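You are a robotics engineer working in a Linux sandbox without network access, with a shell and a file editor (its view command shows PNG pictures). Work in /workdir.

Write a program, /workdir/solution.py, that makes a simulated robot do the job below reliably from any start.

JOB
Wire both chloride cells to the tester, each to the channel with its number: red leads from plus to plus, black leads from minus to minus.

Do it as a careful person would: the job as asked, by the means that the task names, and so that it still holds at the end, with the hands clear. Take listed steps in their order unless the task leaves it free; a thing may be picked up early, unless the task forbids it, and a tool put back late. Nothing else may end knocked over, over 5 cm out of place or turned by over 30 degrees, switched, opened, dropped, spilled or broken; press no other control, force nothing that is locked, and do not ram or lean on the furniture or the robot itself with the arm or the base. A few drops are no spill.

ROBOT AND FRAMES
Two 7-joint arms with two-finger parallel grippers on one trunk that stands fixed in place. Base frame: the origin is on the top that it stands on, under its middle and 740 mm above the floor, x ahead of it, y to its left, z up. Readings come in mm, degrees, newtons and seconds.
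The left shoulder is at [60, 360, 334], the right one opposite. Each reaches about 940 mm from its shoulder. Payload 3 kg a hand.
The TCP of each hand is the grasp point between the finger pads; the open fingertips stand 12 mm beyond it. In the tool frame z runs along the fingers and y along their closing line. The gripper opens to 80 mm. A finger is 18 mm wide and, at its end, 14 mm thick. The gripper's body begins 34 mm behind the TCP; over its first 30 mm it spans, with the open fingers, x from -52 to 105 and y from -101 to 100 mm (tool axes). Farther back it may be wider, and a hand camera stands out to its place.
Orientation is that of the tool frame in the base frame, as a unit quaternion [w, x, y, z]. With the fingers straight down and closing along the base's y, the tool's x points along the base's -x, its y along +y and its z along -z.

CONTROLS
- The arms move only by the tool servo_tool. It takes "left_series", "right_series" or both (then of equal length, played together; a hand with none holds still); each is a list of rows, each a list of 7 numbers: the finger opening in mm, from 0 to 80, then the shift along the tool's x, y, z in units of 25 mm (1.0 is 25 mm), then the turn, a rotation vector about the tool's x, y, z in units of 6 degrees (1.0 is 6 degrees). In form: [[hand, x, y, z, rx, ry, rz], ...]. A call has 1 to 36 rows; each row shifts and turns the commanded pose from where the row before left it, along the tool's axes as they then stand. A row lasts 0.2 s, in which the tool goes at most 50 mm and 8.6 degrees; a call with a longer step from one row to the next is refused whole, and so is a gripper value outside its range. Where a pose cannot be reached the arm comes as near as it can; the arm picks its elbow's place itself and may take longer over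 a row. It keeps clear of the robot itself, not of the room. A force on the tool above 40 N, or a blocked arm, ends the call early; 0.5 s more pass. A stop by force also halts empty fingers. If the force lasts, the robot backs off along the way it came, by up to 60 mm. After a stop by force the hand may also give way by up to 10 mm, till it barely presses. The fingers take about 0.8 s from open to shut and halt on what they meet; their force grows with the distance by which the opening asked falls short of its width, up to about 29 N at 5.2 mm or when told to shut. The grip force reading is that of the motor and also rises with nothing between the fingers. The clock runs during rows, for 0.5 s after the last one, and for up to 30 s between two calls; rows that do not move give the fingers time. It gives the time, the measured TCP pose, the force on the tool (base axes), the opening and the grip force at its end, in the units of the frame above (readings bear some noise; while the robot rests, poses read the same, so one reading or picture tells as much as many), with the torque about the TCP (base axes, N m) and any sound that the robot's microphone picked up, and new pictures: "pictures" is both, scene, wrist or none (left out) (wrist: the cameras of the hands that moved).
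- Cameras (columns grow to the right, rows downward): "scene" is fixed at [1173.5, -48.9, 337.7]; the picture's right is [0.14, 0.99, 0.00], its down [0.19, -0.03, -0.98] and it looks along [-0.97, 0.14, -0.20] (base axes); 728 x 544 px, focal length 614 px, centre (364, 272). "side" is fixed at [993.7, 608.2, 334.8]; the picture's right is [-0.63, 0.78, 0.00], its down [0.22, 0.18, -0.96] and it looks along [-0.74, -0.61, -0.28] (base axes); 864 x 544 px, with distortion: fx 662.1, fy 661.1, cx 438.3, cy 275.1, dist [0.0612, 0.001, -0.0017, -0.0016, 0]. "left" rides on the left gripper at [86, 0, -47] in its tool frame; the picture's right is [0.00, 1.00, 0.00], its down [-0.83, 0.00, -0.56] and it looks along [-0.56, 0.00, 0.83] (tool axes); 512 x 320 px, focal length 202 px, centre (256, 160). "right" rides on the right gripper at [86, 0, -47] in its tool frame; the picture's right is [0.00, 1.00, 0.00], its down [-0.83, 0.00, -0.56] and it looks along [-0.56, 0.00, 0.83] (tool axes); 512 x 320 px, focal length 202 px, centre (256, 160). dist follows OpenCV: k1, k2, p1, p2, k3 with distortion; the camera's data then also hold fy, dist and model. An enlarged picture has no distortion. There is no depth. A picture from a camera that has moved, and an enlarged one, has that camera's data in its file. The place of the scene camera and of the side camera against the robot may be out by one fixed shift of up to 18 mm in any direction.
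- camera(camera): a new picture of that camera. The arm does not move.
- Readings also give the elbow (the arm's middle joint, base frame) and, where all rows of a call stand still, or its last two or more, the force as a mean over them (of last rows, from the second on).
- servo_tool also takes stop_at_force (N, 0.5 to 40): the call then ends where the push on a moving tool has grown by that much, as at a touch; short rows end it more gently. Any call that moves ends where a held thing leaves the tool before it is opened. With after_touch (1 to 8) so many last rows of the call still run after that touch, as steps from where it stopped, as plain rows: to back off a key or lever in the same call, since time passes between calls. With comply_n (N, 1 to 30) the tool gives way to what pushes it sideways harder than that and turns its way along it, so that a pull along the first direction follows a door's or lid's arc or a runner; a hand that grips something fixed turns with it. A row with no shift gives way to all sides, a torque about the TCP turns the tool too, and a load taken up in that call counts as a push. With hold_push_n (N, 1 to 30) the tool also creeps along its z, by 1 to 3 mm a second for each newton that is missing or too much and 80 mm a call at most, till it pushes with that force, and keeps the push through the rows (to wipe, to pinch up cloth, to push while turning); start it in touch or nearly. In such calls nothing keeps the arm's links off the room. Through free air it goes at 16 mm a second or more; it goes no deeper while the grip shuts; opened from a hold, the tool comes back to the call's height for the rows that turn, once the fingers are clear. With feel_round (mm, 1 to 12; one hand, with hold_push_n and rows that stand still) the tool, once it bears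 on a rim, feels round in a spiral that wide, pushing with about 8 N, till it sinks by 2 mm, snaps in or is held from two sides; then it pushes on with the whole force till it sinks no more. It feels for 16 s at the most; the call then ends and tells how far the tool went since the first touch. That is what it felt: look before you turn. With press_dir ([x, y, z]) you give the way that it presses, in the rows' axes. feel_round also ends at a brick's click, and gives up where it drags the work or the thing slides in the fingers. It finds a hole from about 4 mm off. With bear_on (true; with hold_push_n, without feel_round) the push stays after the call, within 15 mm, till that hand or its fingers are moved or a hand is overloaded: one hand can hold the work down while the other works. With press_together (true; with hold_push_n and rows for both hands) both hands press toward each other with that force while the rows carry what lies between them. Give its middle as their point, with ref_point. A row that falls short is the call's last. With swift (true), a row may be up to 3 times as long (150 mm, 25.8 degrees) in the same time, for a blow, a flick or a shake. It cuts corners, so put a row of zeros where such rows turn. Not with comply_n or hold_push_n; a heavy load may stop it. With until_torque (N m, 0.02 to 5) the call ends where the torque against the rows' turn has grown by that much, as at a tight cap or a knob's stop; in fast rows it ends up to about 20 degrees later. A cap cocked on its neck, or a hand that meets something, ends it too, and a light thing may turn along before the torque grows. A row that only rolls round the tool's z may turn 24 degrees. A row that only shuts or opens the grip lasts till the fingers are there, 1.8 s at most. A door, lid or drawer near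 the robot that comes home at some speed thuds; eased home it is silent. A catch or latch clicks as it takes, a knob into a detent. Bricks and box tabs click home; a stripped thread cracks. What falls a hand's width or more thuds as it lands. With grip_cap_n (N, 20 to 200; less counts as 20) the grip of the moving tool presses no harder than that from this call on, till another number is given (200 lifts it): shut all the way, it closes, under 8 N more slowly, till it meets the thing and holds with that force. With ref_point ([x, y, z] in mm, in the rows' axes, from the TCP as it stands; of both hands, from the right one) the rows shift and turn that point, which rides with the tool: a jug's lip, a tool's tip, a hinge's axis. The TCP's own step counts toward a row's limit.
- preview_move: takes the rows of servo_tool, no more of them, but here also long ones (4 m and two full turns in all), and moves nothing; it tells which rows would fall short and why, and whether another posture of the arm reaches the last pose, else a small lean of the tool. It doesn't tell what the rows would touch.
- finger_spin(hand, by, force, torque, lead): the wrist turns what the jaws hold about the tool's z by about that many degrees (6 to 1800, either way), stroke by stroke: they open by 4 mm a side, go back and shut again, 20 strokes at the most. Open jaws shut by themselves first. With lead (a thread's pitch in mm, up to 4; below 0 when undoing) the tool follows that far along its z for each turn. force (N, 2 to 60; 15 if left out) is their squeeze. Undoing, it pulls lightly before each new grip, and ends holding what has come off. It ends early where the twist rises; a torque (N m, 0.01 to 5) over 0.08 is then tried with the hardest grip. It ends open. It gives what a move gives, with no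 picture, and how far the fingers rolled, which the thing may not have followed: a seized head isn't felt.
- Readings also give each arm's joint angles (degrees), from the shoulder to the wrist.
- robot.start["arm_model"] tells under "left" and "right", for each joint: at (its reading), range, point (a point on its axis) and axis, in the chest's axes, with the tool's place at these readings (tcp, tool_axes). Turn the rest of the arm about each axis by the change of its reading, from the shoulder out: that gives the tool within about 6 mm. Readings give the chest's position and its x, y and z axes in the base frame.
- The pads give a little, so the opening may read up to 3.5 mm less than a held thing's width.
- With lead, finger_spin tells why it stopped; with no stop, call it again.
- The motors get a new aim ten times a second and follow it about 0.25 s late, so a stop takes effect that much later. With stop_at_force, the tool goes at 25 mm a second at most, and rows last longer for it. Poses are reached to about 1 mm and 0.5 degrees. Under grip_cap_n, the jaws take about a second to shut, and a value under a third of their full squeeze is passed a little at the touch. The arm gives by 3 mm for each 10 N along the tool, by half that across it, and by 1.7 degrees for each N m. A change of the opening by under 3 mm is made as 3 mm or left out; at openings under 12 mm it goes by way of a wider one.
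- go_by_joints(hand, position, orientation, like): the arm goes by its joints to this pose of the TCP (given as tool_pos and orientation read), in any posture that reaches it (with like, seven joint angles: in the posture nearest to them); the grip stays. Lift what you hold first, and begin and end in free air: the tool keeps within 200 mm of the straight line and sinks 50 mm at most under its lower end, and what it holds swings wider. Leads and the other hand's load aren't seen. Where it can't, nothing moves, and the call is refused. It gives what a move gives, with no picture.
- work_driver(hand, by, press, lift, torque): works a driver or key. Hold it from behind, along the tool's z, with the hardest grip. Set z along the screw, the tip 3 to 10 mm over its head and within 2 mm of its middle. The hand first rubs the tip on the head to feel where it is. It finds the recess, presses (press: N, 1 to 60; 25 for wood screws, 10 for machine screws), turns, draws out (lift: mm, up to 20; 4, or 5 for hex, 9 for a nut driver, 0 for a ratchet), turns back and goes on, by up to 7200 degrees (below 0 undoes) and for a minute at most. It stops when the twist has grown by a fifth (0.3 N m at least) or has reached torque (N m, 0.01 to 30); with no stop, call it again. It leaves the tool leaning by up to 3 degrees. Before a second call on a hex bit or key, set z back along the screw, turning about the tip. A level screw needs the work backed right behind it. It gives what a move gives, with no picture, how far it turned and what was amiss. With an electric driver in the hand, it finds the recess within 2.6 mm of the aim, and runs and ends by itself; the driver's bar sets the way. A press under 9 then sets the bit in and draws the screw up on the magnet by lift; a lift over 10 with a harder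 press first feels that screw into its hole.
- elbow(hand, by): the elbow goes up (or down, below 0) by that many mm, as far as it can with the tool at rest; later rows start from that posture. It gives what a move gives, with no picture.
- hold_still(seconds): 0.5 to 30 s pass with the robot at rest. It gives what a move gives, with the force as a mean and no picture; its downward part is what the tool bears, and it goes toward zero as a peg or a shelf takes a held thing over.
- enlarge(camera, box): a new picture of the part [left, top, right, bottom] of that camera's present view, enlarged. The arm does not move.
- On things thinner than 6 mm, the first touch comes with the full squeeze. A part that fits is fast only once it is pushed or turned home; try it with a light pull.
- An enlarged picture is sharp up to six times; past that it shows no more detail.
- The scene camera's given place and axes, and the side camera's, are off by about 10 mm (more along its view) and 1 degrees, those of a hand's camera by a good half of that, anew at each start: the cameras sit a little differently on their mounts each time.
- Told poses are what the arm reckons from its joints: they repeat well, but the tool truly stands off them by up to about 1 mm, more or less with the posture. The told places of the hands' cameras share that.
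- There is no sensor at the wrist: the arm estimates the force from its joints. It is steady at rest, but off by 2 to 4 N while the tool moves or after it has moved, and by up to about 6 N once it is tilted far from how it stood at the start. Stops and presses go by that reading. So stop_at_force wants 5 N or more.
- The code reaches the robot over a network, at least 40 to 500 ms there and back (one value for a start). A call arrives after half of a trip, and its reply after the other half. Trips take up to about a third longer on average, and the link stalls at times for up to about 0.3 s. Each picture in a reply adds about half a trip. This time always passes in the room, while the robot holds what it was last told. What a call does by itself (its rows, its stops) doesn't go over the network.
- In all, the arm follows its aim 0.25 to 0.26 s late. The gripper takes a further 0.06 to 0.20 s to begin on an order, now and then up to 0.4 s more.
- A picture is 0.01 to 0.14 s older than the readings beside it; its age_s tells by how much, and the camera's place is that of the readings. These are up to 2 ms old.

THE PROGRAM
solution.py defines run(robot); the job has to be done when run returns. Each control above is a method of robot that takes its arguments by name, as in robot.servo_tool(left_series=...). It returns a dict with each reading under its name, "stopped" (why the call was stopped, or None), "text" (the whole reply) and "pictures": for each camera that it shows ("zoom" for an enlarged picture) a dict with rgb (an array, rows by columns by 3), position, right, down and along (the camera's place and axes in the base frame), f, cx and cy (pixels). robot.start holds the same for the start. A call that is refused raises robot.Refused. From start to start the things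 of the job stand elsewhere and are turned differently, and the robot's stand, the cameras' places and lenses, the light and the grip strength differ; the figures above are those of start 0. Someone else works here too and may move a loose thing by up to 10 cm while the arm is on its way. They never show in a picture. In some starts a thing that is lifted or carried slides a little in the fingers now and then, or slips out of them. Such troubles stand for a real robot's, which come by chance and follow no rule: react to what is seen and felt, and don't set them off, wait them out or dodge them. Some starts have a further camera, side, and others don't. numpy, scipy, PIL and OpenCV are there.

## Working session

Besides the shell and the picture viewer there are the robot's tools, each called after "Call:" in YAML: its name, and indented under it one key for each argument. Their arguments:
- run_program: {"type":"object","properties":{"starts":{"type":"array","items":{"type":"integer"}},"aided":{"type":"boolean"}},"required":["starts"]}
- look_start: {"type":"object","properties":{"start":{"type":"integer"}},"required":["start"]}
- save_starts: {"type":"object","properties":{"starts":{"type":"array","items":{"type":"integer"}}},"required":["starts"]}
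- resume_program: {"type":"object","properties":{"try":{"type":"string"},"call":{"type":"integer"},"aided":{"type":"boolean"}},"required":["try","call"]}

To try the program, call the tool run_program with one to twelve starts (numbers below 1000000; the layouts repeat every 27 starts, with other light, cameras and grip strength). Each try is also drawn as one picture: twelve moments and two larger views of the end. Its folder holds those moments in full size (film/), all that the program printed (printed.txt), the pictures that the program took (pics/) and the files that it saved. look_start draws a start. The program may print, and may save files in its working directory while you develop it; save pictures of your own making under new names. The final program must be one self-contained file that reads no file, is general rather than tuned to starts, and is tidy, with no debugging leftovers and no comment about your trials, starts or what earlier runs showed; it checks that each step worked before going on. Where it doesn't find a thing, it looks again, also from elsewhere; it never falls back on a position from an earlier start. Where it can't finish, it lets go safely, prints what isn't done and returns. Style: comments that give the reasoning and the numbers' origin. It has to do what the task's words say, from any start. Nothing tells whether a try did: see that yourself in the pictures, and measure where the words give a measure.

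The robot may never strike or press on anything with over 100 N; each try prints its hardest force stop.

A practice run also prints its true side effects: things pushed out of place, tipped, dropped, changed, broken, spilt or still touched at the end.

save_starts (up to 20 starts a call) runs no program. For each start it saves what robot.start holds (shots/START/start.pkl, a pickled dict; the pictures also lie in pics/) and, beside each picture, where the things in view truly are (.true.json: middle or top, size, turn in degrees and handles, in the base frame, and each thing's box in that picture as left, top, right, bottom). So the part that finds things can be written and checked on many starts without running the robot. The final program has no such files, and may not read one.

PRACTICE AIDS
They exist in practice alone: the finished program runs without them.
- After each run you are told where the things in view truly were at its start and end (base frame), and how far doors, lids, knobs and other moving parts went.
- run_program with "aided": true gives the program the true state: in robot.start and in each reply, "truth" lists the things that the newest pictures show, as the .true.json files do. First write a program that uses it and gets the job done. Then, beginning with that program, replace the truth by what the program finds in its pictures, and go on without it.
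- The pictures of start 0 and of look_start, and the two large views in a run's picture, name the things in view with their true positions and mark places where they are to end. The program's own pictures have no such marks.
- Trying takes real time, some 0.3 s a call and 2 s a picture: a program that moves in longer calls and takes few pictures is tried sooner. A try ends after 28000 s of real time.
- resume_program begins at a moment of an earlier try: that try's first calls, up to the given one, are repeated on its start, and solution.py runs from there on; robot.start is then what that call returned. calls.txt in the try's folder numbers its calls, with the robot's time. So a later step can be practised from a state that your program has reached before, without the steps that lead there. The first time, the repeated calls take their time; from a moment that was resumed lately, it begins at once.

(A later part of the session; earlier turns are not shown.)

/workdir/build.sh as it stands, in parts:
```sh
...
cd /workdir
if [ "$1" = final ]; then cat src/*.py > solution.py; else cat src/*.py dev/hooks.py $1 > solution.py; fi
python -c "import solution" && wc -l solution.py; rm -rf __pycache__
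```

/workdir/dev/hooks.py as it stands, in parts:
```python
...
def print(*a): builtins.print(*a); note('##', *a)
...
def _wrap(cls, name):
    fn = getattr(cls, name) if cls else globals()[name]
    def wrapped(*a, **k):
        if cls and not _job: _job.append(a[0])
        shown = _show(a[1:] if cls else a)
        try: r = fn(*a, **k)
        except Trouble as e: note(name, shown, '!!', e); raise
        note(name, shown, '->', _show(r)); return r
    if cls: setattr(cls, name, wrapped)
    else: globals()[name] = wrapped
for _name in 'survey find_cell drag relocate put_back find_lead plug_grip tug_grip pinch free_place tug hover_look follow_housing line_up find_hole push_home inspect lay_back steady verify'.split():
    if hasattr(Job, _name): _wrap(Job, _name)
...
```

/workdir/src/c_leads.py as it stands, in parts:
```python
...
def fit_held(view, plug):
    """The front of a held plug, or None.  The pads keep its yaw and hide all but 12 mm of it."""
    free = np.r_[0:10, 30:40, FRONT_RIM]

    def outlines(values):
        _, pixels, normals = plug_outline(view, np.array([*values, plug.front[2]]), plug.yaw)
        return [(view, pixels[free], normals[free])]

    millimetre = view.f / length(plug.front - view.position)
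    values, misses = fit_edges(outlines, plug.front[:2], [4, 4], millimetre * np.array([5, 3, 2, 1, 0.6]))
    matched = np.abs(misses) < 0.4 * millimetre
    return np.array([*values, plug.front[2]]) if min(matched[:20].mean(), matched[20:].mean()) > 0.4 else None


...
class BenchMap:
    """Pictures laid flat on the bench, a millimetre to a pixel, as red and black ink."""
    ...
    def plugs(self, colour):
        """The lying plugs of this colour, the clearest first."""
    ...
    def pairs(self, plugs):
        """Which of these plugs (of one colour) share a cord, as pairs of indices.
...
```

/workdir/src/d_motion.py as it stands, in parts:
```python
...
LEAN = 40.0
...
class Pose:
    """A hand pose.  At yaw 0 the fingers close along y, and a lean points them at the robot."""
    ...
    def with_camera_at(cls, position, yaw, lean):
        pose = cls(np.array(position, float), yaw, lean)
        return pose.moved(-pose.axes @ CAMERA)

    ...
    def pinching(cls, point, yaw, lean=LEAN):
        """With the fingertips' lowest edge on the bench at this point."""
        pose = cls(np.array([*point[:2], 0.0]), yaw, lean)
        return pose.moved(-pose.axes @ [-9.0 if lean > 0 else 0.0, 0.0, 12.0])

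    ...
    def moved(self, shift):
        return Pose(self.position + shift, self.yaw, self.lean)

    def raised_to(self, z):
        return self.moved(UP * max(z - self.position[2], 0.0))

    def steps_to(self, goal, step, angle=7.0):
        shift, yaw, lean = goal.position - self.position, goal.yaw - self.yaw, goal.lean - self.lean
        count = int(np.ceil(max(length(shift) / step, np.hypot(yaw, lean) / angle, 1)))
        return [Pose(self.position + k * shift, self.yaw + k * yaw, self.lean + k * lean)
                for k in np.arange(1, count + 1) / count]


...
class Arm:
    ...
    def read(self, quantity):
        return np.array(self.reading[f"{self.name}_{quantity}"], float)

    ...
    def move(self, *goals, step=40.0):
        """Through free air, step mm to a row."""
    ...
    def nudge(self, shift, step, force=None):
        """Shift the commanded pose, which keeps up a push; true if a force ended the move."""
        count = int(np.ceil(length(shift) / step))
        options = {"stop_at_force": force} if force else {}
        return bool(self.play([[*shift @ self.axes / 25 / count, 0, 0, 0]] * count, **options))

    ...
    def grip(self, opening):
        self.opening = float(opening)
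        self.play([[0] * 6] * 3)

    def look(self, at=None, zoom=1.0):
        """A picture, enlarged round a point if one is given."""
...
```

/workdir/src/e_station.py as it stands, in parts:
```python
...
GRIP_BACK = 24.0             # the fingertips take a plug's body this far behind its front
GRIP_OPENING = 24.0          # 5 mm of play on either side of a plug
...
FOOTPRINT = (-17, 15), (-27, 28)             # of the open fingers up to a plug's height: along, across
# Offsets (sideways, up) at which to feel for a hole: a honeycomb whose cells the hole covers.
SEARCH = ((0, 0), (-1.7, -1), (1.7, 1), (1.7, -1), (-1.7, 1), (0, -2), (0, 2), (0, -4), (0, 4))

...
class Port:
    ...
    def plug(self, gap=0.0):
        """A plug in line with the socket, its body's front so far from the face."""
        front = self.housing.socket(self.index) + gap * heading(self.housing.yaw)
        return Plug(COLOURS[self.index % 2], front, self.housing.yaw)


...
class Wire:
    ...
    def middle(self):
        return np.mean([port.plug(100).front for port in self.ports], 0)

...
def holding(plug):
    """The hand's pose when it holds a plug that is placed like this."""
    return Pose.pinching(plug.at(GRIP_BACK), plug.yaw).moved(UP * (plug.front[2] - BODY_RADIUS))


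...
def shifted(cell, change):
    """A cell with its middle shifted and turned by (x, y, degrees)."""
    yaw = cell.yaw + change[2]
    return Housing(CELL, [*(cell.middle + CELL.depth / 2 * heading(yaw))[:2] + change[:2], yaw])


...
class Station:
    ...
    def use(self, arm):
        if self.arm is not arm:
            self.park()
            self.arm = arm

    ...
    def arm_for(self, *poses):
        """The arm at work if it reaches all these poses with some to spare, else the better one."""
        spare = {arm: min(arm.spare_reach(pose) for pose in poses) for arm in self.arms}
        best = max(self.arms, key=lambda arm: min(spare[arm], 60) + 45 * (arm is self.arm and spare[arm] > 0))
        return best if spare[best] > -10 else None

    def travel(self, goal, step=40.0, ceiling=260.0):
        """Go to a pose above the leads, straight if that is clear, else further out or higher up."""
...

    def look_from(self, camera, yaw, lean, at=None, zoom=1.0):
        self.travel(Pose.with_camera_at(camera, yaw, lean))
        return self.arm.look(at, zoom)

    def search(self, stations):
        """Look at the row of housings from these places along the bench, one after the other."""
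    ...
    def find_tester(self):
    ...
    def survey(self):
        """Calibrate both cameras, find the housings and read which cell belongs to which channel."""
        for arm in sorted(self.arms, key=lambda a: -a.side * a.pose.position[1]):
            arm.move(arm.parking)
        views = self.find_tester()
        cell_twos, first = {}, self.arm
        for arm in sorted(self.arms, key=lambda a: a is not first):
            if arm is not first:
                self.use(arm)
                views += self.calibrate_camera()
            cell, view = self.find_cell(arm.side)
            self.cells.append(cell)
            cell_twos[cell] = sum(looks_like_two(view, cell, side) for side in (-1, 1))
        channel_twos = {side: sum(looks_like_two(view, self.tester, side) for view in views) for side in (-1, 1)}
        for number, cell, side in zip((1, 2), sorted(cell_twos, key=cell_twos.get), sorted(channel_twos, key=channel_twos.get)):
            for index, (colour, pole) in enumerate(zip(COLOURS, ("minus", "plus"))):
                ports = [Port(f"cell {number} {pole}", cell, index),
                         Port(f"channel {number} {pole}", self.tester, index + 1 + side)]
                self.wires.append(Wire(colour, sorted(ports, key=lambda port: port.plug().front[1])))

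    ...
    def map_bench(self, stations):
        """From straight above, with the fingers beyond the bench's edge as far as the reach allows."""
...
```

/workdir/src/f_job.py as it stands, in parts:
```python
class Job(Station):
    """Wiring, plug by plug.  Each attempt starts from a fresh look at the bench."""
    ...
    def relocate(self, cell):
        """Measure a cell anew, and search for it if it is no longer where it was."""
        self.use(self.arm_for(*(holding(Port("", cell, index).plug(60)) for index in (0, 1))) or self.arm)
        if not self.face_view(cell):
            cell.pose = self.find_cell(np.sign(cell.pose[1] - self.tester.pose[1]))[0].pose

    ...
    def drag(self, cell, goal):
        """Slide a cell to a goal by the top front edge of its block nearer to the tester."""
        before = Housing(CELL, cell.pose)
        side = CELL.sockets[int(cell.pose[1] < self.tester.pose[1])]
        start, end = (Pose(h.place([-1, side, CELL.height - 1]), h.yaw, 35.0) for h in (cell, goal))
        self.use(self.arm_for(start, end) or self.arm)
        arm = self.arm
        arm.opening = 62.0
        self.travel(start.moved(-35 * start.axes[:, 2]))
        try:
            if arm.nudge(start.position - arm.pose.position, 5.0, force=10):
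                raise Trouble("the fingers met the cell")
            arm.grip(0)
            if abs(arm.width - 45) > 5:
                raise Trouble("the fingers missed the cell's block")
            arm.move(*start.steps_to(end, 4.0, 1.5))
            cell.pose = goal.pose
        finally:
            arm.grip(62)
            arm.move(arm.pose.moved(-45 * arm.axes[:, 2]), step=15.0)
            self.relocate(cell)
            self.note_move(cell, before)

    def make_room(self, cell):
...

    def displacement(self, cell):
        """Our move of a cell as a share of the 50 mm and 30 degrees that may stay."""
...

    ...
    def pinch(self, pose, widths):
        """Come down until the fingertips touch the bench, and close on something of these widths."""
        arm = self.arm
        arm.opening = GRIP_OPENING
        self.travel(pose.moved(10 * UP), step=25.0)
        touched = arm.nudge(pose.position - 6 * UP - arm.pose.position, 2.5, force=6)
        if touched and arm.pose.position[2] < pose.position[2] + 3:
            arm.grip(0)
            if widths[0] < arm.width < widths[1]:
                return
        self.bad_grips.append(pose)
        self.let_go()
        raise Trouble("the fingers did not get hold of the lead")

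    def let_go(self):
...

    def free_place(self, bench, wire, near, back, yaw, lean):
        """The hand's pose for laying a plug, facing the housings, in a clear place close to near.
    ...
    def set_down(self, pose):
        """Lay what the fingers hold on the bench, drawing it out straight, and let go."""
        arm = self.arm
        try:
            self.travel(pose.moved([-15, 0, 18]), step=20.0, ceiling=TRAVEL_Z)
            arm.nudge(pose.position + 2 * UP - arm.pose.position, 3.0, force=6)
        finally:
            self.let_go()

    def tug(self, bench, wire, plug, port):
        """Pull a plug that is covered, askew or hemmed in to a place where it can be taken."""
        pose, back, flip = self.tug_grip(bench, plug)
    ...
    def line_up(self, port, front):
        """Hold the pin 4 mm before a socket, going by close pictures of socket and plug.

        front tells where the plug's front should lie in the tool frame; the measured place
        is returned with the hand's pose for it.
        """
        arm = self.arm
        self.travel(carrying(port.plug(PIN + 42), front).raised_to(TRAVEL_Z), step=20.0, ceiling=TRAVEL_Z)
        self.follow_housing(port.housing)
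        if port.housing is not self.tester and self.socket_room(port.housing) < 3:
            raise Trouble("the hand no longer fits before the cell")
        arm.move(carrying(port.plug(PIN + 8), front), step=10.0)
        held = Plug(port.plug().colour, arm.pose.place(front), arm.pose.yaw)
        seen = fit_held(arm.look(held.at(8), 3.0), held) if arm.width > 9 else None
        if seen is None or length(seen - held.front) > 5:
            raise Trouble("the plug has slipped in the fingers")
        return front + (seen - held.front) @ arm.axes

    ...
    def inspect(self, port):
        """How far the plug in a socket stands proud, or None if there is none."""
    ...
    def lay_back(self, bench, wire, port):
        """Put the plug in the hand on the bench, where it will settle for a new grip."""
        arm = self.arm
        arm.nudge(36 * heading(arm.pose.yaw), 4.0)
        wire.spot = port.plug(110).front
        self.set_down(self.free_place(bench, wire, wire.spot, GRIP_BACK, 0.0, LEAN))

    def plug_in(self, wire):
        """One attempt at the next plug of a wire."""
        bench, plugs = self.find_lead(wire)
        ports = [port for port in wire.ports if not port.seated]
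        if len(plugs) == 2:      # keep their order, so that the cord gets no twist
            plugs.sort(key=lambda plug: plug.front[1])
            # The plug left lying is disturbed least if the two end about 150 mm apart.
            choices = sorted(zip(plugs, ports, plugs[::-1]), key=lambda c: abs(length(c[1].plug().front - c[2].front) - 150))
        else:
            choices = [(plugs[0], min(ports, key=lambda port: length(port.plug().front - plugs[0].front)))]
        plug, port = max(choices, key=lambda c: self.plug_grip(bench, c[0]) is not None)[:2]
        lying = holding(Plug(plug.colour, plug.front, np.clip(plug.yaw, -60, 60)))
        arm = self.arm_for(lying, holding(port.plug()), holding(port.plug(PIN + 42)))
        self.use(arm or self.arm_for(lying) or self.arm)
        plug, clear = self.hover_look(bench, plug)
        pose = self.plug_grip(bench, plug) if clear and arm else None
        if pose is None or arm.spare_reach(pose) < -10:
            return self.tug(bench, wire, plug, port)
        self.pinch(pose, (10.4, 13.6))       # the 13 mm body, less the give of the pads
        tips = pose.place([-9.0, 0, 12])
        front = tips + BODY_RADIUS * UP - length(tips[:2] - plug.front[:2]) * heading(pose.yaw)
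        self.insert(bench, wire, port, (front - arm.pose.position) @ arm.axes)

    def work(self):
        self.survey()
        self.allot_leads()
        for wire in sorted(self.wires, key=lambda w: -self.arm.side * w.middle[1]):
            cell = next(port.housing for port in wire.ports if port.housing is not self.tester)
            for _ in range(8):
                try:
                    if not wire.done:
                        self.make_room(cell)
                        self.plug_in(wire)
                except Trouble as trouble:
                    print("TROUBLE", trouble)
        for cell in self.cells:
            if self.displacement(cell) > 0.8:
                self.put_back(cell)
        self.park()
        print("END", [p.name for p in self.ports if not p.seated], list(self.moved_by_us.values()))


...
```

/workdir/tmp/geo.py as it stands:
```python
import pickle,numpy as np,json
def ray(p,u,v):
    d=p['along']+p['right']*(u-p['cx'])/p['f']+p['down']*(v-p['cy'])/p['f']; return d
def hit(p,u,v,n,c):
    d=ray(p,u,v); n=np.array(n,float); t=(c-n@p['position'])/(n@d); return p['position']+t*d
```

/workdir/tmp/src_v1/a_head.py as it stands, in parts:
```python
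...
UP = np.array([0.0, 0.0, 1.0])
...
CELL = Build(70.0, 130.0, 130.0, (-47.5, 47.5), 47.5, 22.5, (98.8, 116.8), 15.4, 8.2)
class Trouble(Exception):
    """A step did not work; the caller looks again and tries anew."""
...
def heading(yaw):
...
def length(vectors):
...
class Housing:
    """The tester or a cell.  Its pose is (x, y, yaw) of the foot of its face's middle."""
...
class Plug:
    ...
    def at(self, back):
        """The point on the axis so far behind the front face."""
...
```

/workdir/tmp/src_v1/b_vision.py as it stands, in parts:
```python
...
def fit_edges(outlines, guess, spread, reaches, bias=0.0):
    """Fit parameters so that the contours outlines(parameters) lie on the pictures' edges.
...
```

View /workdir/start0/pics/000_scene.png

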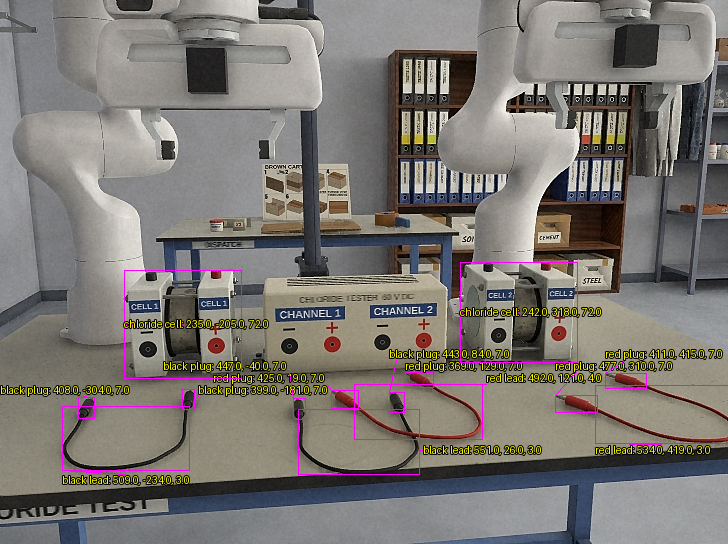

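```bash
cd /workdir && tail -40 runs/018_start1/log.txt | cut -c1-220; for s in 0 1 2 3 4 5; do echo == $s; grep -E "drag|##" runs/018_start$s/log.txt | grep -v '^ *[0-9.]* c[0-9]* v[0-9]*      ' | cut -c1-200; done; cat tmp/stats.py
```

```text
 573.3 c319 v74 follow_housing [H[317.4 149.1   0.3]] -> 0.3
 575.5 c320 v74      l move<line_up 4 [367.3 247.9  54.3] y0.1 l40.0 w11.4 F [-0.8  0.2  1.6]  
 575.5 c321 v75 fit_held [view, Plug(r [342.3 248.2] 0 s1.00)] -> [342.7 247.6  45.5]
 575.5 c321 v75 line_up [channel 2 plus, [13.5  0.4 22.8]] -> [13.1 -0.3 22.5]
 577.4 c322 v75      l settle<find_hole 2 [363.  249.1  54. ] y0.1 l39.9 w11.4 F [-0.1 -0.4  0.1]  
 578.7 c323 v75      l settle<find_hole 2 [363.3 248.4  53.1] y0.1 l40.0 w11.4 F [-1.   0.1  0. ]  
 579.9 c324 v75      l settle<find_hole 2 [363.  248.3  54. ] y0.6 l40.0 w11.4 F [-1.5  0.7 -0.9]  
 582.0 c325 v75      l nudge<find_hole 8 [356.7 248.7  53.8] y0.6 l39.6 w11.4 F [-1.3  1.2  0.5] stopped in row 6 (left hand): the force on the tool changed by as much as was asked; the commanded pose now lies on the row
 584.1 c326 v75      l nudge<find_hole 5 [350.8 248.8  53.7] y0.1 l40.1 w11.4 F [-3.1  2.9  2.7] stopped in row 5 (left hand): the force on the tool changed by as much as was asked; the commanded pose now lies on the row
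 584.1 c326 v75 find_hole [channel 2 plus, [13.1 -0.3 22.5]] -> None
 585.5 c327 v75      l nudge<push_home 3 [348.9 249.2  53.9] y0.4 l39.9 w11.4 F [2.3 5.  0.6]  
 587.0 c328 v75      l nudge<push_home 3 [346.7 249.1  53.8] y0.4 l39.8 w11.4 F [6.1 6.1 1.8]  
 588.3 c329 v75      l nudge<push_home 2 [345.6 249.   54. ] y0.6 l39.5 w11.4 F [9.8 4.4 0.2]  
 589.3 c330 v75      l nudge<push_home 1 [345.4 249.   53.9] y0.5 l39.6 w11.4 F [10.6  4.5  2. ]  
 590.4 c331 v75      l nudge<push_home 1 [345.1 248.8  53.9] y0.4 l39.5 w11.4 F [11.6  7.   2.2]  
 595.2 c332 v75      l twist<push_home 20 [341.4 248.9  53.7] y0.4 l39.8 w11.4 F [2.5 6.3 1.8]  snap
 595.2 c332 v75 push_home [channel 2 plus, [13.1 -0.3 22.5]] -> None
 597.3 c333 v75      l grip<let_go<insert 3 [341.4 248.9  53.7] y0.3 l39.8 w23.4 F [-0.9  1.8  0.7]  
 598.8 c334 v75      l move<let_go<insert 3 [339.1 247.9  82.8] y0.3 l40.1 w23.4 F [-2.   0.7 -0.4]  
 600.5 c335 v75      l move<travel<inspect 4 [401.6 248.8  83.5] y0.3 l40.2 w23.4 F [-0.5  1.7  0.9]  
 600.5 c336 v76 follow_housing [H[317.1 149.1   0.3]] -> 0.1
 600.5 c337 v77 inspect [channel 2 plus] -> 0.0
 600.5 c337 v77 ## SEAT channel 2 plus 0.0
 605.1 c338 v77      l move<travel<face_view 13 [ 373.4 -146.4  143.6] y-1.5 l57.6 w23.4 F [-0.5  2.4  0.7]  
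 605.1 c339 v78 relocate [H[ 237.  -142.4   -1.7]] -> None
 608.5 c340 v78      l move<travel<drag 6 [257.6 -97.7 157.9] y-0.7 l35.0 w61.6 F [-1.3 -0.1  0.1]  
 611.2 c341 v78      l nudge<drag 8 [237.8 -96.4 129.3] y-0.6 l35.2 w61.6 F [-0.2  1.7  1.2]  
 613.0 c342 v78      l grip<drag 3 [237.4 -95.6 128.9] y-0.7 l35.2 w45.0 F [-0.9  6.9  1.4]  
 616.1 c343 v78      l move<drag 10 [224.  -68.  129.4] y12.3 l34.6 w45.0 F [-2.8  1.9 -1.2] stopped in row 10 (left hand): the force on the tool passed its limit at 40 N (the readings are from after the stop); the comma
 617.8 c344 v78      l grip<drag 3 [224.  -68.  129.3] y12.2 l34.8 w61.9 F [-0.2 -0.8 -1.2]  
 619.2 c345 v78      l move<drag 3 [249.2 -62.8 166. ] y12.2 l34.8 w61.9 F [-0.5  1.  -0.8]  
 621.5 c346 v78      l move<travel<face_view 6 [ 373.6 -146.6  142.4] y-0.9 l57.9 w61.9 F [-1.7  1.7  0.6]  
 624.0 c348 v79      l move<travel<face_view 5 [366.1 -99.7 142.6] y19.2 l57.8 w61.9 F [-1.5 -0.2  0.6]  
 626.4 c350 v80      l move<travel<face_view 5 [342.7 -58.3 142. ] y39.3 l58.2 w61.9 F [-1.4  1.   0.2]  
 629.5 c352 v81      l move<travel<search 8 [ 460.8 -111.5  176.6] y-0.2 l58.2 w61.9 F [-2.2  1.2 -0.6]  
 632.0 c354 v82      l move<travel<face_view 5 [366.8 -86.6 142.9] y12.6 l57.6 w61.9 F [-1.6  0.9  1.1]  
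 632.0 c355 v83 find_cell [-1.0] -> [H[ 235.6 -115.1   12.5], view]
 632.0 c355 v83 relocate [H[ 237.8 -144.3   -0.8]] -> None
 632.0 c355 v83 drag [H[ 237.8 -144.3   -0.8], H[ 230.9 -111.5   12.5]] !! the left hand was stopped: stopped in row 10 (left hand): the force on the tool passed its limit at 40 N (the readings are from after the stop); 
 632.0 c355 v83 put_back [H[ 237.  -142.4   -1.7]] !! the left hand was stopped: stopped in row 10 (left hand): the force on the tool passed its limit at 40 N (the readings are from after the stop); the commanded pose is
== 0
  91.0 c62 v23 ## SEAT cell 1 minus -0.5
 127.4 c86 v29 ## SEAT channel 1 minus -0.75
 165.9 c112 v35 ## SEAT channel 1 plus -0.75
 193.2 c130 v40 ## TROUBLE the plug has slipped in the fingers
 238.0 c159 v46 ## SEAT cell 1 plus -0.75
 282.3 c184 v52 ## SEAT cell 2 minus -1.25
 316.6 c207 v58 ## SEAT channel 2 minus -1.0
 349.6 c230 v64 ## SEAT channel 2 plus -0.75
 389.4 c255 v70 ## SEAT cell 2 plus -1.25
 392.3 c256 v70 ## END [] [array([-0.5,  0.5,  0.4]), array([-0.1,  0.3,  0. ])]
== 1
  97.8 c48 v19 drag [H[222.  -80.5  23.7], H[ 235.5 -146.9   -0.3]] -> None
 138.2 c72 v25 ## SEAT channel 1 minus -0.75
 186.8 c99 v31 ## SEAT cell 1 minus -0.25
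 228.0 c123 v37 ## SEAT channel 1 plus -1.0
 293.9 c159 v45 ## SEAT cell 1 plus 0.25
 316.9 c170 v47 drag [H[321.4 402.1  -9.8], H[321.9 405.4  -6.8]] -> None
 355.4 c193 v53 ## SEAT cell 2 minus -1.75
 394.6 c217 v59 ## SEAT channel 2 minus 0.25
 452.0 c246 v65 ## SEAT cell 2 plus -0.5
 557.5 c310 v71 ## TROUBLE the pin does not find the hole
 600.5 c337 v77 ## SEAT channel 2 plus 0.0
 632.0 c355 v83 drag [H[ 237.8 -144.3   -0.8], H[ 230.9 -111.5   12.5]] !! the left hand was stopped: stopped in row 10 (left hand): the force on the tool passed its limit at 40 N (the readings are fr
== 2
 111.5 c62 v23 ## SEAT cell 1 minus -0.5
 156.7 c87 v29 ## SEAT channel 1 minus -0.75
 199.8 c111 v35 ## SEAT channel 1 plus -0.75
 242.1 c134 v41 ## SEAT cell 1 plus -0.75
 261.8 c144 v43 drag [H[318.6 200.  -18.2], H[332.4 206.5 -12.2]] -> None
 342.2 c195 v47 ## TROUBLE the pin does not find the hole
 383.4 c218 v53 ## SEAT channel 2 minus -1.0
 427.0 c244 v59 ## SEAT cell 2 minus -0.75
 477.5 c269 v65 ## SEAT cell 2 plus -1.0
 544.5 c304 v73 ## SEAT channel 2 plus -1.0
 549.8 c305 v73 ## END [] [array([-0.3,  0.1, -0. ]), array([ 7.7, -2.5,  6.8])]
== 3
  82.1 c48 v19 drag [H[232.5 -93.1  24.6], H[ 238.3 -152.1    3.6]] -> None
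 114.8 c71 v25 ## SEAT cell 1 minus -0.25
 147.4 c93 v31 ## SEAT channel 1 minus 0.0
 181.7 c117 v37 ## SEAT channel 1 plus 0.0
 218.7 c143 v43 ## SEAT cell 1 plus -1.0
 259.9 c168 v49 ## SEAT channel 2 minus -0.5
 294.8 c193 v55 ## SEAT cell 2 minus -0.75
 337.5 c220 v61 ## SEAT cell 2 plus -1.0
 374.8 c243 v67 ## SEAT channel 2 plus -0.25
 378.3 c244 v67 ## END [] [array([  6.1, -32.2, -20.6]), array([-0.6,  0.3,  0.4])]
== 4
  76.0 c48 v19 drag [H[ 321.1 -381.7   15.3], H[ 329.9 -385.    12.3]] -> None
 112.6 c73 v25 ## SEAT channel 1 minus -1.0
 147.7 c96 v31 ## SEAT cell 1 minus -0.5
 183.8 c120 v37 ## SEAT channel 1 plus -1.0
 279.1 c180 v42 ## TROUBLE the plug does not snap in
 317.2 c205 v48 ## SEAT cell 1 plus -1.0
 335.7 c215 v50 drag [H[271.7 113.   -5.6], H[283.6 126.5   6.4]] -> None
 374.4 c239 v56 ## SEAT channel 2 minus -1.0
 413.5 c262 v62 ## SEAT cell 2 minus -0.5
 463.3 c293 v68 ## SEAT cell 2 plus -0.5
 498.1 c316 v74 ## SEAT channel 2 plus -1.0
 502.6 c317 v74 ## END [] [array([ 8.4, 10.2, -8.5]), array([ 8.3, -1.5, 11.5])]
== 5
  76.4 c48 v19 drag [H[ 285.4 -215.5   29.7], H[ 303.8 -255.2   14.7]] -> None
 108.9 c71 v25 ## SEAT channel 1 minus -0.75
 142.5 c95 v31 ## SEAT cell 1 minus -0.75
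 176.7 c120 v37 ## SEAT channel 1 plus -1.0
 209.2 c143 v43 ## SEAT cell 1 plus 0.25
 243.8 c168 v49 ## SEAT channel 2 minus -1.0
 280.3 c191 v55 ## SEAT cell 2 minus -0.5
 313.0 c215 v61 ## SEAT cell 2 plus -1.25
 368.3 c249 v69 ## SEAT channel 2 plus -1.25
 372.1 c250 v69 ## END [] [array([ 16.3, -16.5, -15.8]), array([ 0.1,  0. , -0. ])]
import json,glob,pickle
for i in range(20):
    T={}
    for f in glob.glob(f'shots/{i}/pics/*.true.json'):
        for t in json.load(open(f))['things']:
            T[(t['name'],tuple(t['centre']))]=t
    s=pickle.load(open(f'shots/{i}/start.pkl','rb'))
    print(i,'L',s['left_tool_pos'],'R',s['right_tool_pos'],s['chest position'],s['pictures']['scene']['position'],s['pictures']['scene']['f'],s['pictures']['left']['f'],s['pictures']['right']['f'], s['arm_model']['left']['point'][0])
    print('   cells',[(t['centre'][:2],t['yaw']) for (n,c),t in T.items() if 'cell' in n], set(n for n,c in T)-{'chloride cell','red plug','black plug','red lead','black lead'})
    print('   plugs',' '.join('%s(%d,%d,%d|%d)'%(n[0],*t['centre'],t['yaw']) for (n,c),t in sorted(T.items(),key=lambda k:k[0][1][1]) if 'plug' in n))
```

```bash
cd /workdir && grep -E "drag" runs/018_start*/log.txt | cut -c1-230 | head -80; cat runs/018_start1/printed.txt | tail -30
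```

```text
runs/018_start1/log.txt:  82.9 c41 v18      r move<travel<drag 7 [219.9 -29.2 157.5] y24.0 l34.6 w61.9 F [-0.9  0.2  1.1]  
runs/018_start1/log.txt:  85.1 c42 v18      r nudge<drag 7 [202.1 -37.6 129.6] y24.0 l34.7 w61.9 F [-1.4  0.5  0.4]  
runs/018_start1/log.txt:  86.8 c43 v18      r grip<drag 3 [201.9 -37.4 129.8] y24.0 l34.7 w45.0 F [-1.   0.3  0.8]  
runs/018_start1/log.txt:  91.3 c44 v18      r move<drag 18 [239.7 -95.7 131.1] y-0.9 l34.8 w45.0 F [10.  12.1 -1.3]  
runs/018_start1/log.txt:  94.0 c45 v18      r grip<drag 3 [240.7 -95.4 129.6] y-1.0 l35.2 w61.9 F [-1.6  2.   1.8]  
runs/018_start1/log.txt:  95.7 c46 v18      r move<drag 4 [260.3 -99.5 166.2] y-0.4 l35.4 w61.9 F [-0.3  1.4  0.5]  
runs/018_start1/log.txt:  97.8 c48 v19 drag [H[222.  -80.5  23.7], H[ 235.5 -146.9   -0.3]] -> None
runs/018_start1/log.txt: 305.6 c163 v46      l move<travel<drag 6 [332.5 350.9 157.6] y-9.9 l34.9 w61.9 F [-2.4  1.8 -0.9]  
runs/018_start1/log.txt: 308.1 c164 v46      l nudge<drag 8 [312.6 355.3 129.3] y-9.9 l34.9 w61.9 F [-1.1  1.1  1.4]  
runs/018_start1/log.txt: 309.9 c165 v46      l grip<drag 3 [312.6 355.9 129.5] y-10.1 l34.9 w45.0 F [0.9 3.9 1.2]  
runs/018_start1/log.txt: 311.2 c166 v46      l move<drag 2 [314.6 357.2 129.5] y-8.3 l35.1 w45.0 F [-4.4 -2.2  4.3]  
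runs/018_start1/log.txt: 313.3 c167 v46      l grip<drag 3 [314.5 357.1 129.4] y-8.3 l35.1 w61.9 F [-2.1  0.5  0.5]  
runs/018_start1/log.txt: 314.8 c168 v46      l move<drag 3 [340.2 354.8 165.8] y-6.7 l35.1 w61.9 F [-2.3  1.7 -0.3]  
runs/018_start1/log.txt: 316.9 c170 v47 drag [H[321.4 402.1  -9.8], H[321.9 405.4  -6.8]] -> None
runs/018_start1/log.txt: 608.5 c340 v78      l move<travel<drag 6 [257.6 -97.7 157.9] y-0.7 l35.0 w61.6 F [-1.3 -0.1  0.1]  
runs/018_start1/log.txt: 611.2 c341 v78      l nudge<drag 8 [237.8 -96.4 129.3] y-0.6 l35.2 w61.6 F [-0.2  1.7  1.2]  
runs/018_start1/log.txt: 613.0 c342 v78      l grip<drag 3 [237.4 -95.6 128.9] y-0.7 l35.2 w45.0 F [-0.9  6.9  1.4]  
runs/018_start1/log.txt: 616.1 c343 v78      l move<drag 10 [224.  -68.  129.4] y12.3 l34.6 w45.0 F [-2.8  1.9 -1.2] stopped in row 10 (left hand): the force on the tool passed its limit at 40 N (the readings are from after the st
runs/018_start1/log.txt: 617.8 c344 v78      l grip<drag 3 [224.  -68.  129.3] y12.2 l34.8 w61.9 F [-0.2 -0.8 -1.2]  
runs/018_start1/log.txt: 619.2 c345 v78      l move<drag 3 [249.2 -62.8 166. ] y12.2 l34.8 w61.9 F [-0.5  1.  -0.8]  
runs/018_start1/log.txt: 632.0 c355 v83 drag [H[ 237.8 -144.3   -0.8], H[ 230.9 -111.5   12.5]] !! the left hand was stopped: stopped in row 10 (left hand): the force on the tool passed its limit at 40 N (the readings are from aft
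runs/018_start2/log.txt: 249.8 c137 v42      r move<travel<drag 6 [321.5 148.5 158.5] y-18.7 l35.0 w62.1 F [0.9 0.7 0.5]  
runs/018_start2/log.txt: 252.2 c138 v42      r nudge<drag 8 [303.2 154.8 128.9] y-18.5 l35.1 w62.1 F [ 1.4  0.9 -0.6]  
runs/018_start2/log.txt: 254.1 c139 v42      r grip<drag 3 [303.1 154.6 128.8] y-18.6 l35.1 w45.0 F [ 1.5  0.9 -0.5]  
runs/018_start2/log.txt: 255.9 c140 v42      r move<drag 5 [318.  158.7 128.4] y-11.5 l35.4 w45.0 F [-8.3 -7.6  3.3]  
runs/018_start2/log.txt: 258.2 c141 v42      r grip<drag 3 [318.  158.7 128.3] y-11.6 l35.5 w62.0 F [-0.1  0.8 -0.1]  
runs/018_start2/log.txt: 259.7 c142 v42      r move<drag 3 [347.5 154.9 165.8] y-12.1 l35.0 w62.0 F [0.4 0.9 0.1]  
runs/018_start2/log.txt: 261.8 c144 v43 drag [H[318.6 200.  -18.2], H[332.4 206.5 -12.2]] -> None
runs/018_start3/log.txt:  69.0 c41 v18      r move<travel<drag 10 [230.3 -42.6 157.1] y24.6 l34.9 w62.1 F [-1.2 -1.4  0.9]  
runs/018_start3/log.txt:  71.1 c42 v18      r nudge<drag 7 [212.6 -49.8 129.3] y24.7 l35.1 w62.1 F [-0.7 -0.3  0.5]  
runs/018_start3/log.txt:  72.7 c43 v18      r grip<drag 3 [212.6 -49.1 129.3] y24.6 l34.9 w45.1 F [2.2 1.4 0.1]  
runs/018_start3/log.txt:  76.3 c44 v18      r move<drag 15 [ 239.9 -101.8  131.4] y3.3 l34.6 w45.1 F [12.8 11.5  1.7]  
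runs/018_start3/log.txt:  79.0 c45 v18      r grip<drag 3 [ 241.8 -101.2  129.3] y3.5 l34.7 w62.1 F [-0.7 -0.5  1.4]  
runs/018_start3/log.txt:  80.3 c46 v18      r move<drag 3 [ 259.6 -103.9  166.2] y3.5 l34.6 w62.1 F [-1.9 -0.1  0.8]  
runs/018_start3/log.txt:  82.1 c48 v19 drag [H[232.5 -93.1  24.6], H[ 238.3 -152.1    3.6]] -> None
runs/018_start4/log.txt:  65.5 c41 v18      r move<travel<drag 6 [ 327.3 -331.3  157.7] y15.3 l34.9 w61.9 F [ 1.1 -0.4 -0.6]  
runs/018_start4/log.txt:  67.7 c42 v18      r nudge<drag 8 [ 306.7 -335.7  128.7] y15.4 l35.0 w61.9 F [ 0.2 -0.3 -0.4]  
runs/018_start4/log.txt:  69.4 c43 v18      r grip<drag 3 [ 306.8 -335.4  128.9] y15.4 l35.0 w44.9 F [-0.6  4.4  0. ]  
runs/018_start4/log.txt:  70.7 c44 v18      r move<drag 3 [ 316.1 -337.   128.9] y11.4 l35.3 w44.9 F [-9.8  9.   1.8]  
runs/018_start4/log.txt:  72.8 c45 v18      r grip<drag 3 [ 316.1 -337.1  128.9] y11.3 l35.3 w61.9 F [-0.1 -0.7 -0.5]  
runs/018_start4/log.txt:  74.1 c46 v18      r move<drag 3 [ 344.3 -333.8  165.9] y12.2 l34.8 w61.9 F [-0.8 -0.8 -0.3]  
runs/018_start4/log.txt:  76.0 c48 v19 drag [H[ 321.1 -381.7   15.3], H[ 329.9 -385.    12.3]] -> None
runs/018_start4/log.txt: 324.5 c208 v49      r move<travel<drag 6 [286.3  61.9 157.2] y-5.7 l35.1 w62.4 F [ 2.2 -0.3 -1.6]  
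runs/018_start4/log.txt: 326.6 c209 v49      r nudge<drag 7 [265.9  66.8 129.2] y-5.7 l35.2 w62.4 F [ 1.  -0.3  0.6]  
runs/018_start4/log.txt: 328.1 c210 v49      r grip<drag 3 [265.9  66.3 129.5] y-5.7 l35.2 w44.9 F [ 0.8 -3.9  1.9]  
runs/018_start4/log.txt: 330.4 c211 v49      r move<drag 8 [285.6  77.9 129. ] y5.8 l35.2 w44.9 F [-5.8 -5.9  3. ]  
runs/018_start4/log.txt: 332.3 c212 v49      r grip<drag 3 [285.6  77.9 128.9] y5.8 l35.2 w61.9 F [-0.2  0.3 -0.5]  
runs/018_start4/log.txt: 333.8 c213 v49      r move<drag 4 [313.3  82.3 165.7] y6.4 l34.7 w61.9 F [ 0.5 -1.4 -1.4]  
runs/018_start4/log.txt: 335.7 c215 v50 drag [H[271.7 113.   -5.6], H[283.6 126.5   6.4]] -> None
runs/018_start5/log.txt:  63.6 c41 v18      r move<travel<drag 6 [ 278.3 -163.9  158.2] y29.7 l35.0 w61.9 F [-0.2 -0.2  0. ]  
runs/018_start5/log.txt:  65.8 c42 v18      r nudge<drag 8 [ 261.3 -174.9  128.3] y29.8 l35.0 w61.9 F [-1.9 -0.4 -0.3]  
runs/018_start5/log.txt:  67.4 c43 v18      r grip<drag 3 [ 261.1 -174.8  128.1] y29.7 l35.0 w44.9 F [-2.  -0.1 -0.2]  
runs/018_start5/log.txt:  70.4 c44 v18      r move<drag 12 [ 295.  -204.6  130.8] y14.1 l34.6 w45.1 F [ 7.4 16.8  0.3]  
runs/018_start5/log.txt:  73.2 c45 v18      r grip<drag 3 [ 295.8 -203.   128.3] y13.8 l34.9 w61.9 F [-0.6  0.6  0.2]  
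runs/018_start5/log.txt:  74.6 c46 v18      r move<drag 4 [ 315.6 -203.7  165.4] y14.4 l34.9 w61.9 F [-1.3  0.7 -0.3]  
runs/018_start5/log.txt:  76.4 c48 v19 drag [H[ 285.4 -215.5   29.7], H[ 303.8 -255.2   14.7]] -> None
SEAT channel 2 minus 0.25
SEAT cell 2 plus -0.5
TROUBLE the pin does not find the hole
SEAT channel 2 plus 0.0
Traceback (most recent call last):
  File "solution.py", line 1424, in run
    Job(robot).work()
    ~~~~~~~~~~~~~~~^^
  File "solution.py", line 1418, in work
    self.put_back(cell)
    ~~~~~~~~~~~~~^^^^^^
  File "solution.py", line 1475, in wrapped
    try: r = fn(*a, **k)
             ~~^^^^^^^^^
  File "solution.py", line 1111, in put_back
    self.drag(cell, shifted(cell, self.moved_by_us[cell] * (0.4 / self.displacement(cell) - 1)))
    ~~~~~~~~~^^^^^^^^^^^^^^^^^^^^^^^^^^^^^^^^^^^^^^^^^^^^^^^^^^^^^^^^^^^^^^^^^^^^^^^^^^^^^^^^^^^
  File "solution.py", line 1475, in wrapped
    try: r = fn(*a, **k)
             ~~^^^^^^^^^
  File "solution.py", line 1088, in drag
    arm.move(*start.steps_to(end, 4.0, 1.5))
    ~~~~~~~~^^^^^^^^^^^^^^^^^^^^^^^^^^^^^^^^
  File "solution.py", line 750, in move
    raise Trouble(f"the {self.name} hand was stopped: {stopped}")
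<run_path>.Trouble: the left hand was stopped: stopped in row 10 (left hand): the force on the tool passed its limit at 40 N (the readings are from after the stop); the commanded pose is now the measured one
```

```bash
cd /workdir && cat dev/t_lay2.py dev/load.py; python - <<'EOF'
import json,glob
f=glob.glob('shots/3/pics/*.true.json')[0]
d=json.load(open(f)); print(d.keys()); print(d['things'][:3])
EOF
ls shots; ls runs/018_start0/film; head -20 runs/018_start0/calls.txt
```

```text
import sys,pickle,cv2,numpy as np,json,glob
sys.path.insert(0,'tmp')
from geo import *
def proj(p,X):
    d=np.array(X,float)-p['position']; z=d@p['along']
    return np.stack([p['cx']+p['f']*(d@p['right'])/z, p['cy']+p['f']*(d@p['down'])/z],-1)
ims=[]
for i in range(20):
    s=pickle.load(open(f'shots/{i}/start.pkl','rb'))
    p=max([s['pictures'][c] for c in ('scene','side') if c in s['pictures']],key=lambda p:p['position'][2])
    cells=[t for f in glob.glob(f'shots/{i}/pics/*.true.json') for t in json.load(open(f))['things'] if 'cell' in t['name']]
    c=cells[0]['centre']; y0=c[1]-np.sign(c[1])*262
    X,Y=np.meshgrid(np.arange(60,420,2.),np.arange(-400,400,2.)+y0,indexing='ij')
    uv=proj(p,np.stack([X,Y,X*0+128],-1)).astype(np.float32)
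    im=cv2.remap(p['rgb'][:,:,::-1],uv[...,0],uv[...,1],cv2.INTER_LINEAR); cv2.putText(im,str(i),(5,20),0,.7,(0,255,255),2); ims.append(im)
cv2.imwrite('tmp/v.png',np.vstack([np.hstack(ims[i:i+4]) for i in range(0,20,4)]))
import glob,json,pickle,sys,os,time
for _f in sorted(glob.glob('/workdir/src/*.py')): exec(compile(open(_f).read(),_f,'exec'))
np.set_printoptions(suppress=True,linewidth=200,precision=2)
def L(f):
    if f.endswith('.pkl'): return pickle.load(open(f,'rb'))
    p={k:(np.array(v) if isinstance(v,list) else v) for k,v in json.load(open(f[:-4]+'.json')).items()}; p['rgb']=cv2.imread(f)[:,:,::-1]; return p
Z6=np.zeros(6)
dict_keys(['time_s', 'things'])
[{'name': 'black lead', 'centre': [551.0, -101.0, 3.0], 'corners': [[467.0, -46.0, 7.0], [478.0, -170.0, 7.0], [594.0, -138.0, 2.0], [593.0, -58.0, 2.0]], 'top_z': 7.0, 'box': [218, 431, 383, 534]}, {'name': 'black plug', 'centre': [451.0, -172.0, 7.0], 'size': [13.0, 13.0, 58.0], 'yaw': 95.0, 'tilt': 90, 'foot_top_z': [0.0, 13.0], 'box': [202, 440, 225, 471]}, {'name': 'black plug', 'centre': [441.0, -48.0, 7.0], 'size': [13.0, 13.0, 58.0], 'yaw': 95.0, 'tilt': 90, 'foot_top_z': [0.0, 13.0], 'box': [317, 408, 343, 435]}]
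0
1
10
11
12
13
14
15
16
17
18
19
2
3
4
5
6
7
8
9
00_0s.png
01_26s.png
02_45s.png
03_68s.png
04_94s.png
05_111s.png
06_142s.png
07_172s.png
08_214s.png
09_272s.png
10_323s.png
11_392s.png
1 2.2 s servo_tool
2 5.2 s servo_tool
3 8.8 s servo_tool
4 8.9 s camera
5 11.4 s servo_tool
6 11.5 s enlarge
7 13.6 s servo_tool
8 13.7 s enlarge
9 15.7 s servo_tool
10 15.8 s enlarge
11 18.2 s servo_tool
12 18.3 s enlarge
13 20.9 s servo_tool
14 21.0 s camera
15 22.6 s servo_tool
16 22.7 s enlarge
17 25.9 s servo_tool
18 29.3 s servo_tool
19 29.5 s enlarge
20 31.6 s servo_tool
```

```bash
cd /workdir && cp -r src tmp/src_v2 && python - <<'EOF'
import re
def sub(path, old, new):
    s=open(path).read(); assert s.count(old)==1, (path, old, s.count(old)); open(path,'w').write(s.replace(old,new))
sub('src/e_station.py', ', (0, -2), (0, 2), (0, -4), (0, 4))', ', (0, -2), (0, 2))')
sub('src/e_station.py', '''    def look_from(self, camera, yaw, lean, at=None, zoom=1.0):
        self.travel(Pose.with_camera_at(camera, yaw, lean))
        return self.arm.look(at, zoom)

''', '')
sub('src/e_station.py', '''        for arm in sorted(self.arms, key=lambda a: -a.side * a.pose.position[1]):
            arm.move(arm.parking)
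        views = self.find_tester()
''', '''        self.arm, self.tester, self.cells = None, None, []
        for arm in sorted(self.arms, key=lambda a: -a.side * a.pose.position[1]):
            arm.move(arm.pose.raised_to(arm.parking.position[2]), arm.parking)
        views = self.find_tester()
''')
sub('src/e_station.py', '''# Offsets (sideways''', '''PROUD = 1.8                  # a plug that has not snapped in stands 3.5 mm out; pictures err by 1 mm
# Offsets (sideways''')
sub('src/d_motion.py', '''        count = int(np.ceil(length(shift) / step))
        options''', '''        count = int(np.clip(np.ceil(length(shift) / step), 1, 36))
        options''')
sub('src/c_leads.py', '''    values, misses = fit_edges(outlines, plug.front[:2], [4, 4], millimetre * np.array([5, 3, 2, 1, 0.6]))
    matched = np.abs(misses) < 0.4 * millimetre
    return np.array([*values, plug.front[2]]) if min(matched[:20].mean(), matched[20:].mean()) > 0.4 else None
''', '''    for back in (0.0, -4.0, 4.0):        # pads that turn a plug into line also shift it along itself
        values, misses = fit_edges(outlines, plug.at(back)[:2], [4, 4], millimetre * np.array([5, 3, 2, 1, 0.6]))
        matched = np.abs(misses) < 0.4 * millimetre
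        if min(matched[:20].mean(), matched[20:].mean()) > 0.4:
            return np.array([*values, plug.front[2]])
    return None
''')
J='src/f_job.py'
sub(J, '''            arm.move(*start.steps_to(end, 4.0, 1.5))
            cell.pose = goal.pose
        finally:
            arm.grip(62)
''', '''            # Pushed this high up, a cell tips onto an edge and wedges; 3 mm of lift, which the
            # arm's give turns into 10 N, lets the edge under the hand run free.
            arm.move(*(pose.moved(3 * UP) for pose in [start, *start.steps_to(end, 4.0, 1.5)]), end)
        finally:
            if arm.opening == 0:         # the cell has gone as far as the hand
                held = Housing(CELL, [*arm.pose.position[:2], arm.pose.yaw])
                cell.pose = np.array([*held.place([1, -side, 0])[:2], held.yaw])
            arm.grip(62)
''')
sub(J, '''        self.relocate(cell)
        self.drag(cell, shifted(cell, self.moved_by_us[cell] * (0.4 / self.displacement(cell) - 1)))
''', '''        """Slide a cell back until it is well within what may stay; pictures err by 2 mm and 1 degree."""
        if self.displacement(cell) > 0.9:
            self.relocate(cell)
            self.drag(cell, shifted(cell, self.moved_by_us[cell] * (0.6 / self.displacement(cell) - 1)))
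        if self.displacement(cell) > 0.9:
            raise Trouble("a cell is not back in its place")
''')
sub(J, '''            arm.nudge(pose.position + 2 * UP - arm.pose.position, 3.0, force=6)
        finally:
''', '''            arm.nudge(pose.position + 2 * UP - arm.pose.position, 3.0, force=6)
        except Trouble:
            arm.nudge((pose.position[2] + 2 - arm.pose.position[2]) * UP, 3.0, force=6)
            raise
        finally:
''')
sub(J, 'length(seen - held.front) > 5:', 'length(seen - held.front) > 7:')
sub(J, '''            self.let_go()
            print("SEAT", port.name, self.inspect(port))
''', '''            self.let_go()
''')
sub(J, '''        wire.spot = port.plug(110).front
        self.set_down(self.free_place(bench, wire, wire.spot, GRIP_BACK, 0.0, LEAN))
''', '''        wire.spot = port.plug(110).front
        try:
            place = self.free_place(bench, wire, wire.spot, GRIP_BACK, 0.0, LEAN)
        except Trouble:
            place = Pose.pinching(arm.pose.position + 40 * heading(arm.pose.yaw), arm.pose.yaw)
        self.set_down(place)

    def unplug(self, wire, port, gap):
        """Take a plug that stands proud out of its socket, to begin with it anew."""
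        bench = self.map_bench([port.plug().front[1]])
        pose = holding(port.plug(gap))
        self.use(self.arm_for(pose) or self.arm)
        arm = self.arm
        arm.opening = GRIP_OPENING
        self.travel(pose.moved(25 * UP), step=25.0)
        if arm.nudge(pose.position - arm.pose.position, 3.0, force=10):
            self.let_go()
            raise Trouble("the fingers met something at the socket")
        arm.grip(0)
        port.seated = False
        self.lay_back(bench, wire, port)

    def confirm(self, wire, port):
        """See that a plug is home.  Two bad pictures in a row put the port back on the list."""
        for _ in range(2):
            gap = self.inspect(port)
            if gap is not None and gap < PROUD:
                return
        if gap is None:
            port.seated = False
        else:
            self.unplug(wire, port, gap)
        raise Trouble(f"the plug at {port.name} is not home")
''')
s=open(J).read()
i=s.index('    def work(self):')
s=s[:i]+'''        self.confirm(wire, port)

    # -- the whole job

    @staticmethod
    def attempt(tries, step, *arguments):
        """Take a step, again after each trouble; tells whether it worked in the end."""
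        for _ in range(tries):
            try:
                step(*arguments)
                return True
            except Trouble as trouble:
                print(f"{step.__name__}: {trouble}")
        return False

    def connect(self, wire):
        """Both plugs of a wire; a lead that lies badly may first need a few tugs."""
        cell = next(port.housing for port in wire.ports if port.housing is not self.tester)
        for _ in range(5):
            if wire.done:
                return
            self.make_room(cell)
            self.plug_in(wire)
        if not wire.done:
            raise Trouble(f"the {wire.colour} lead does not come to lie well")

    def work(self):
        """Returns what is left undone."""
        if not (self.attempt(3, self.survey) and self.attempt(3, self.allot_leads)):
            return ["all four leads"]
        side = self.arm.side
        for _ in range(3):
            for wire in sorted(self.wires, key=lambda w: -side * w.middle[1]):
                self.attempt(6, self.connect, wire)
            # Later work may have tugged at a plug that was home.
            unsure = [port for wire in sorted(self.wires, key=lambda w: side * w.middle[1]) for port in wire.seated
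                      if not self.attempt(1, self.confirm, wire, port)]
            if not unsure and all(wire.done for wire in self.wires):
                break
        undone = [f"the plug at {port.name}" for port in self.ports if not port.seated or port in unsure]
        return undone + ["putting a cell back" for cell in self.cells if not self.attempt(3, self.put_back, cell)]

    def withdraw(self):
        """Every step lets go by itself, so the hand at work only has to leave."""
        if not self.attempt(2, self.park):
            self.arm.move(self.arm.pose.raised_to(self.arm.parking.position[2]), step=10.0)


def run(robot):
    job = Job(robot)
    undone = job.work()
    job.attempt(1, job.withdraw)
    print("Not done: " + ", ".join(undone) if undone else "Both cells are wired to their channels.")
'''
s=s.replace('''arm.axes)

        self.confirm(wire, port)''','''arm.axes)
        self.confirm(wire, port)''')
open(J,'w').write(s)
sub('dev/hooks.py', "lay_back steady verify'", "lay_back confirm unplug work'")
sub('dev/hooks.py', "    if cls: setattr(cls, name, wrapped)", "    wrapped.__name__ = name\n    if cls: setattr(cls, name, wrapped)")
EOF
./build.sh; tail -75 src/f_job.py | head -30
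cat > tmp/t_empty.py <<'EOF'
exec(open('dev/load.py').read())
b=BenchMap(); print(b.plugs('red'), b.pairs([]))
EOF
python tmp/t_empty.py
```

```text
1568 solution.py
    def plug_in(self, wire):
        """One attempt at the next plug of a wire."""
        bench, plugs = self.find_lead(wire)
        ports = [port for port in wire.ports if not port.seated]
        if len(plugs) == 2:      # keep their order, so that the cord gets no twist
            plugs.sort(key=lambda plug: plug.front[1])
            # The plug left lying is disturbed least if the two end about 150 mm apart.
            choices = sorted(zip(plugs, ports, plugs[::-1]), key=lambda c: abs(length(c[1].plug().front - c[2].front) - 150))
        else:
            choices = [(plugs[0], min(ports, key=lambda port: length(port.plug().front - plugs[0].front)))]
        plug, port = max(choices, key=lambda c: self.plug_grip(bench, c[0]) is not None)[:2]
        lying = holding(Plug(plug.colour, plug.front, np.clip(plug.yaw, -60, 60)))
        arm = self.arm_for(lying, holding(port.plug()), holding(port.plug(PIN + 42)))
        self.use(arm or self.arm_for(lying) or self.arm)
        plug, clear = self.hover_look(bench, plug)
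        pose = self.plug_grip(bench, plug) if clear and arm else None
        if pose is None or arm.spare_reach(pose) < -10:
            return self.tug(bench, wire, plug, port)
        self.pinch(pose, (10.4, 13.6))       # the 13 mm body, less the give of the pads
        tips = pose.place([-9.0, 0, 12])
        front = tips + BODY_RADIUS * UP - length(tips[:2] - plug.front[:2]) * heading(pose.yaw)
        self.insert(bench, wire, port, (front - arm.pose.position) @ arm.axes)
        self.confirm(wire, port)

    # -- the whole job

    @staticmethod
    def attempt(tries, step, *arguments):
        """Take a step, again after each trouble; tells whether it worked in the end."""
        for _ in range(tries):
[] []
```

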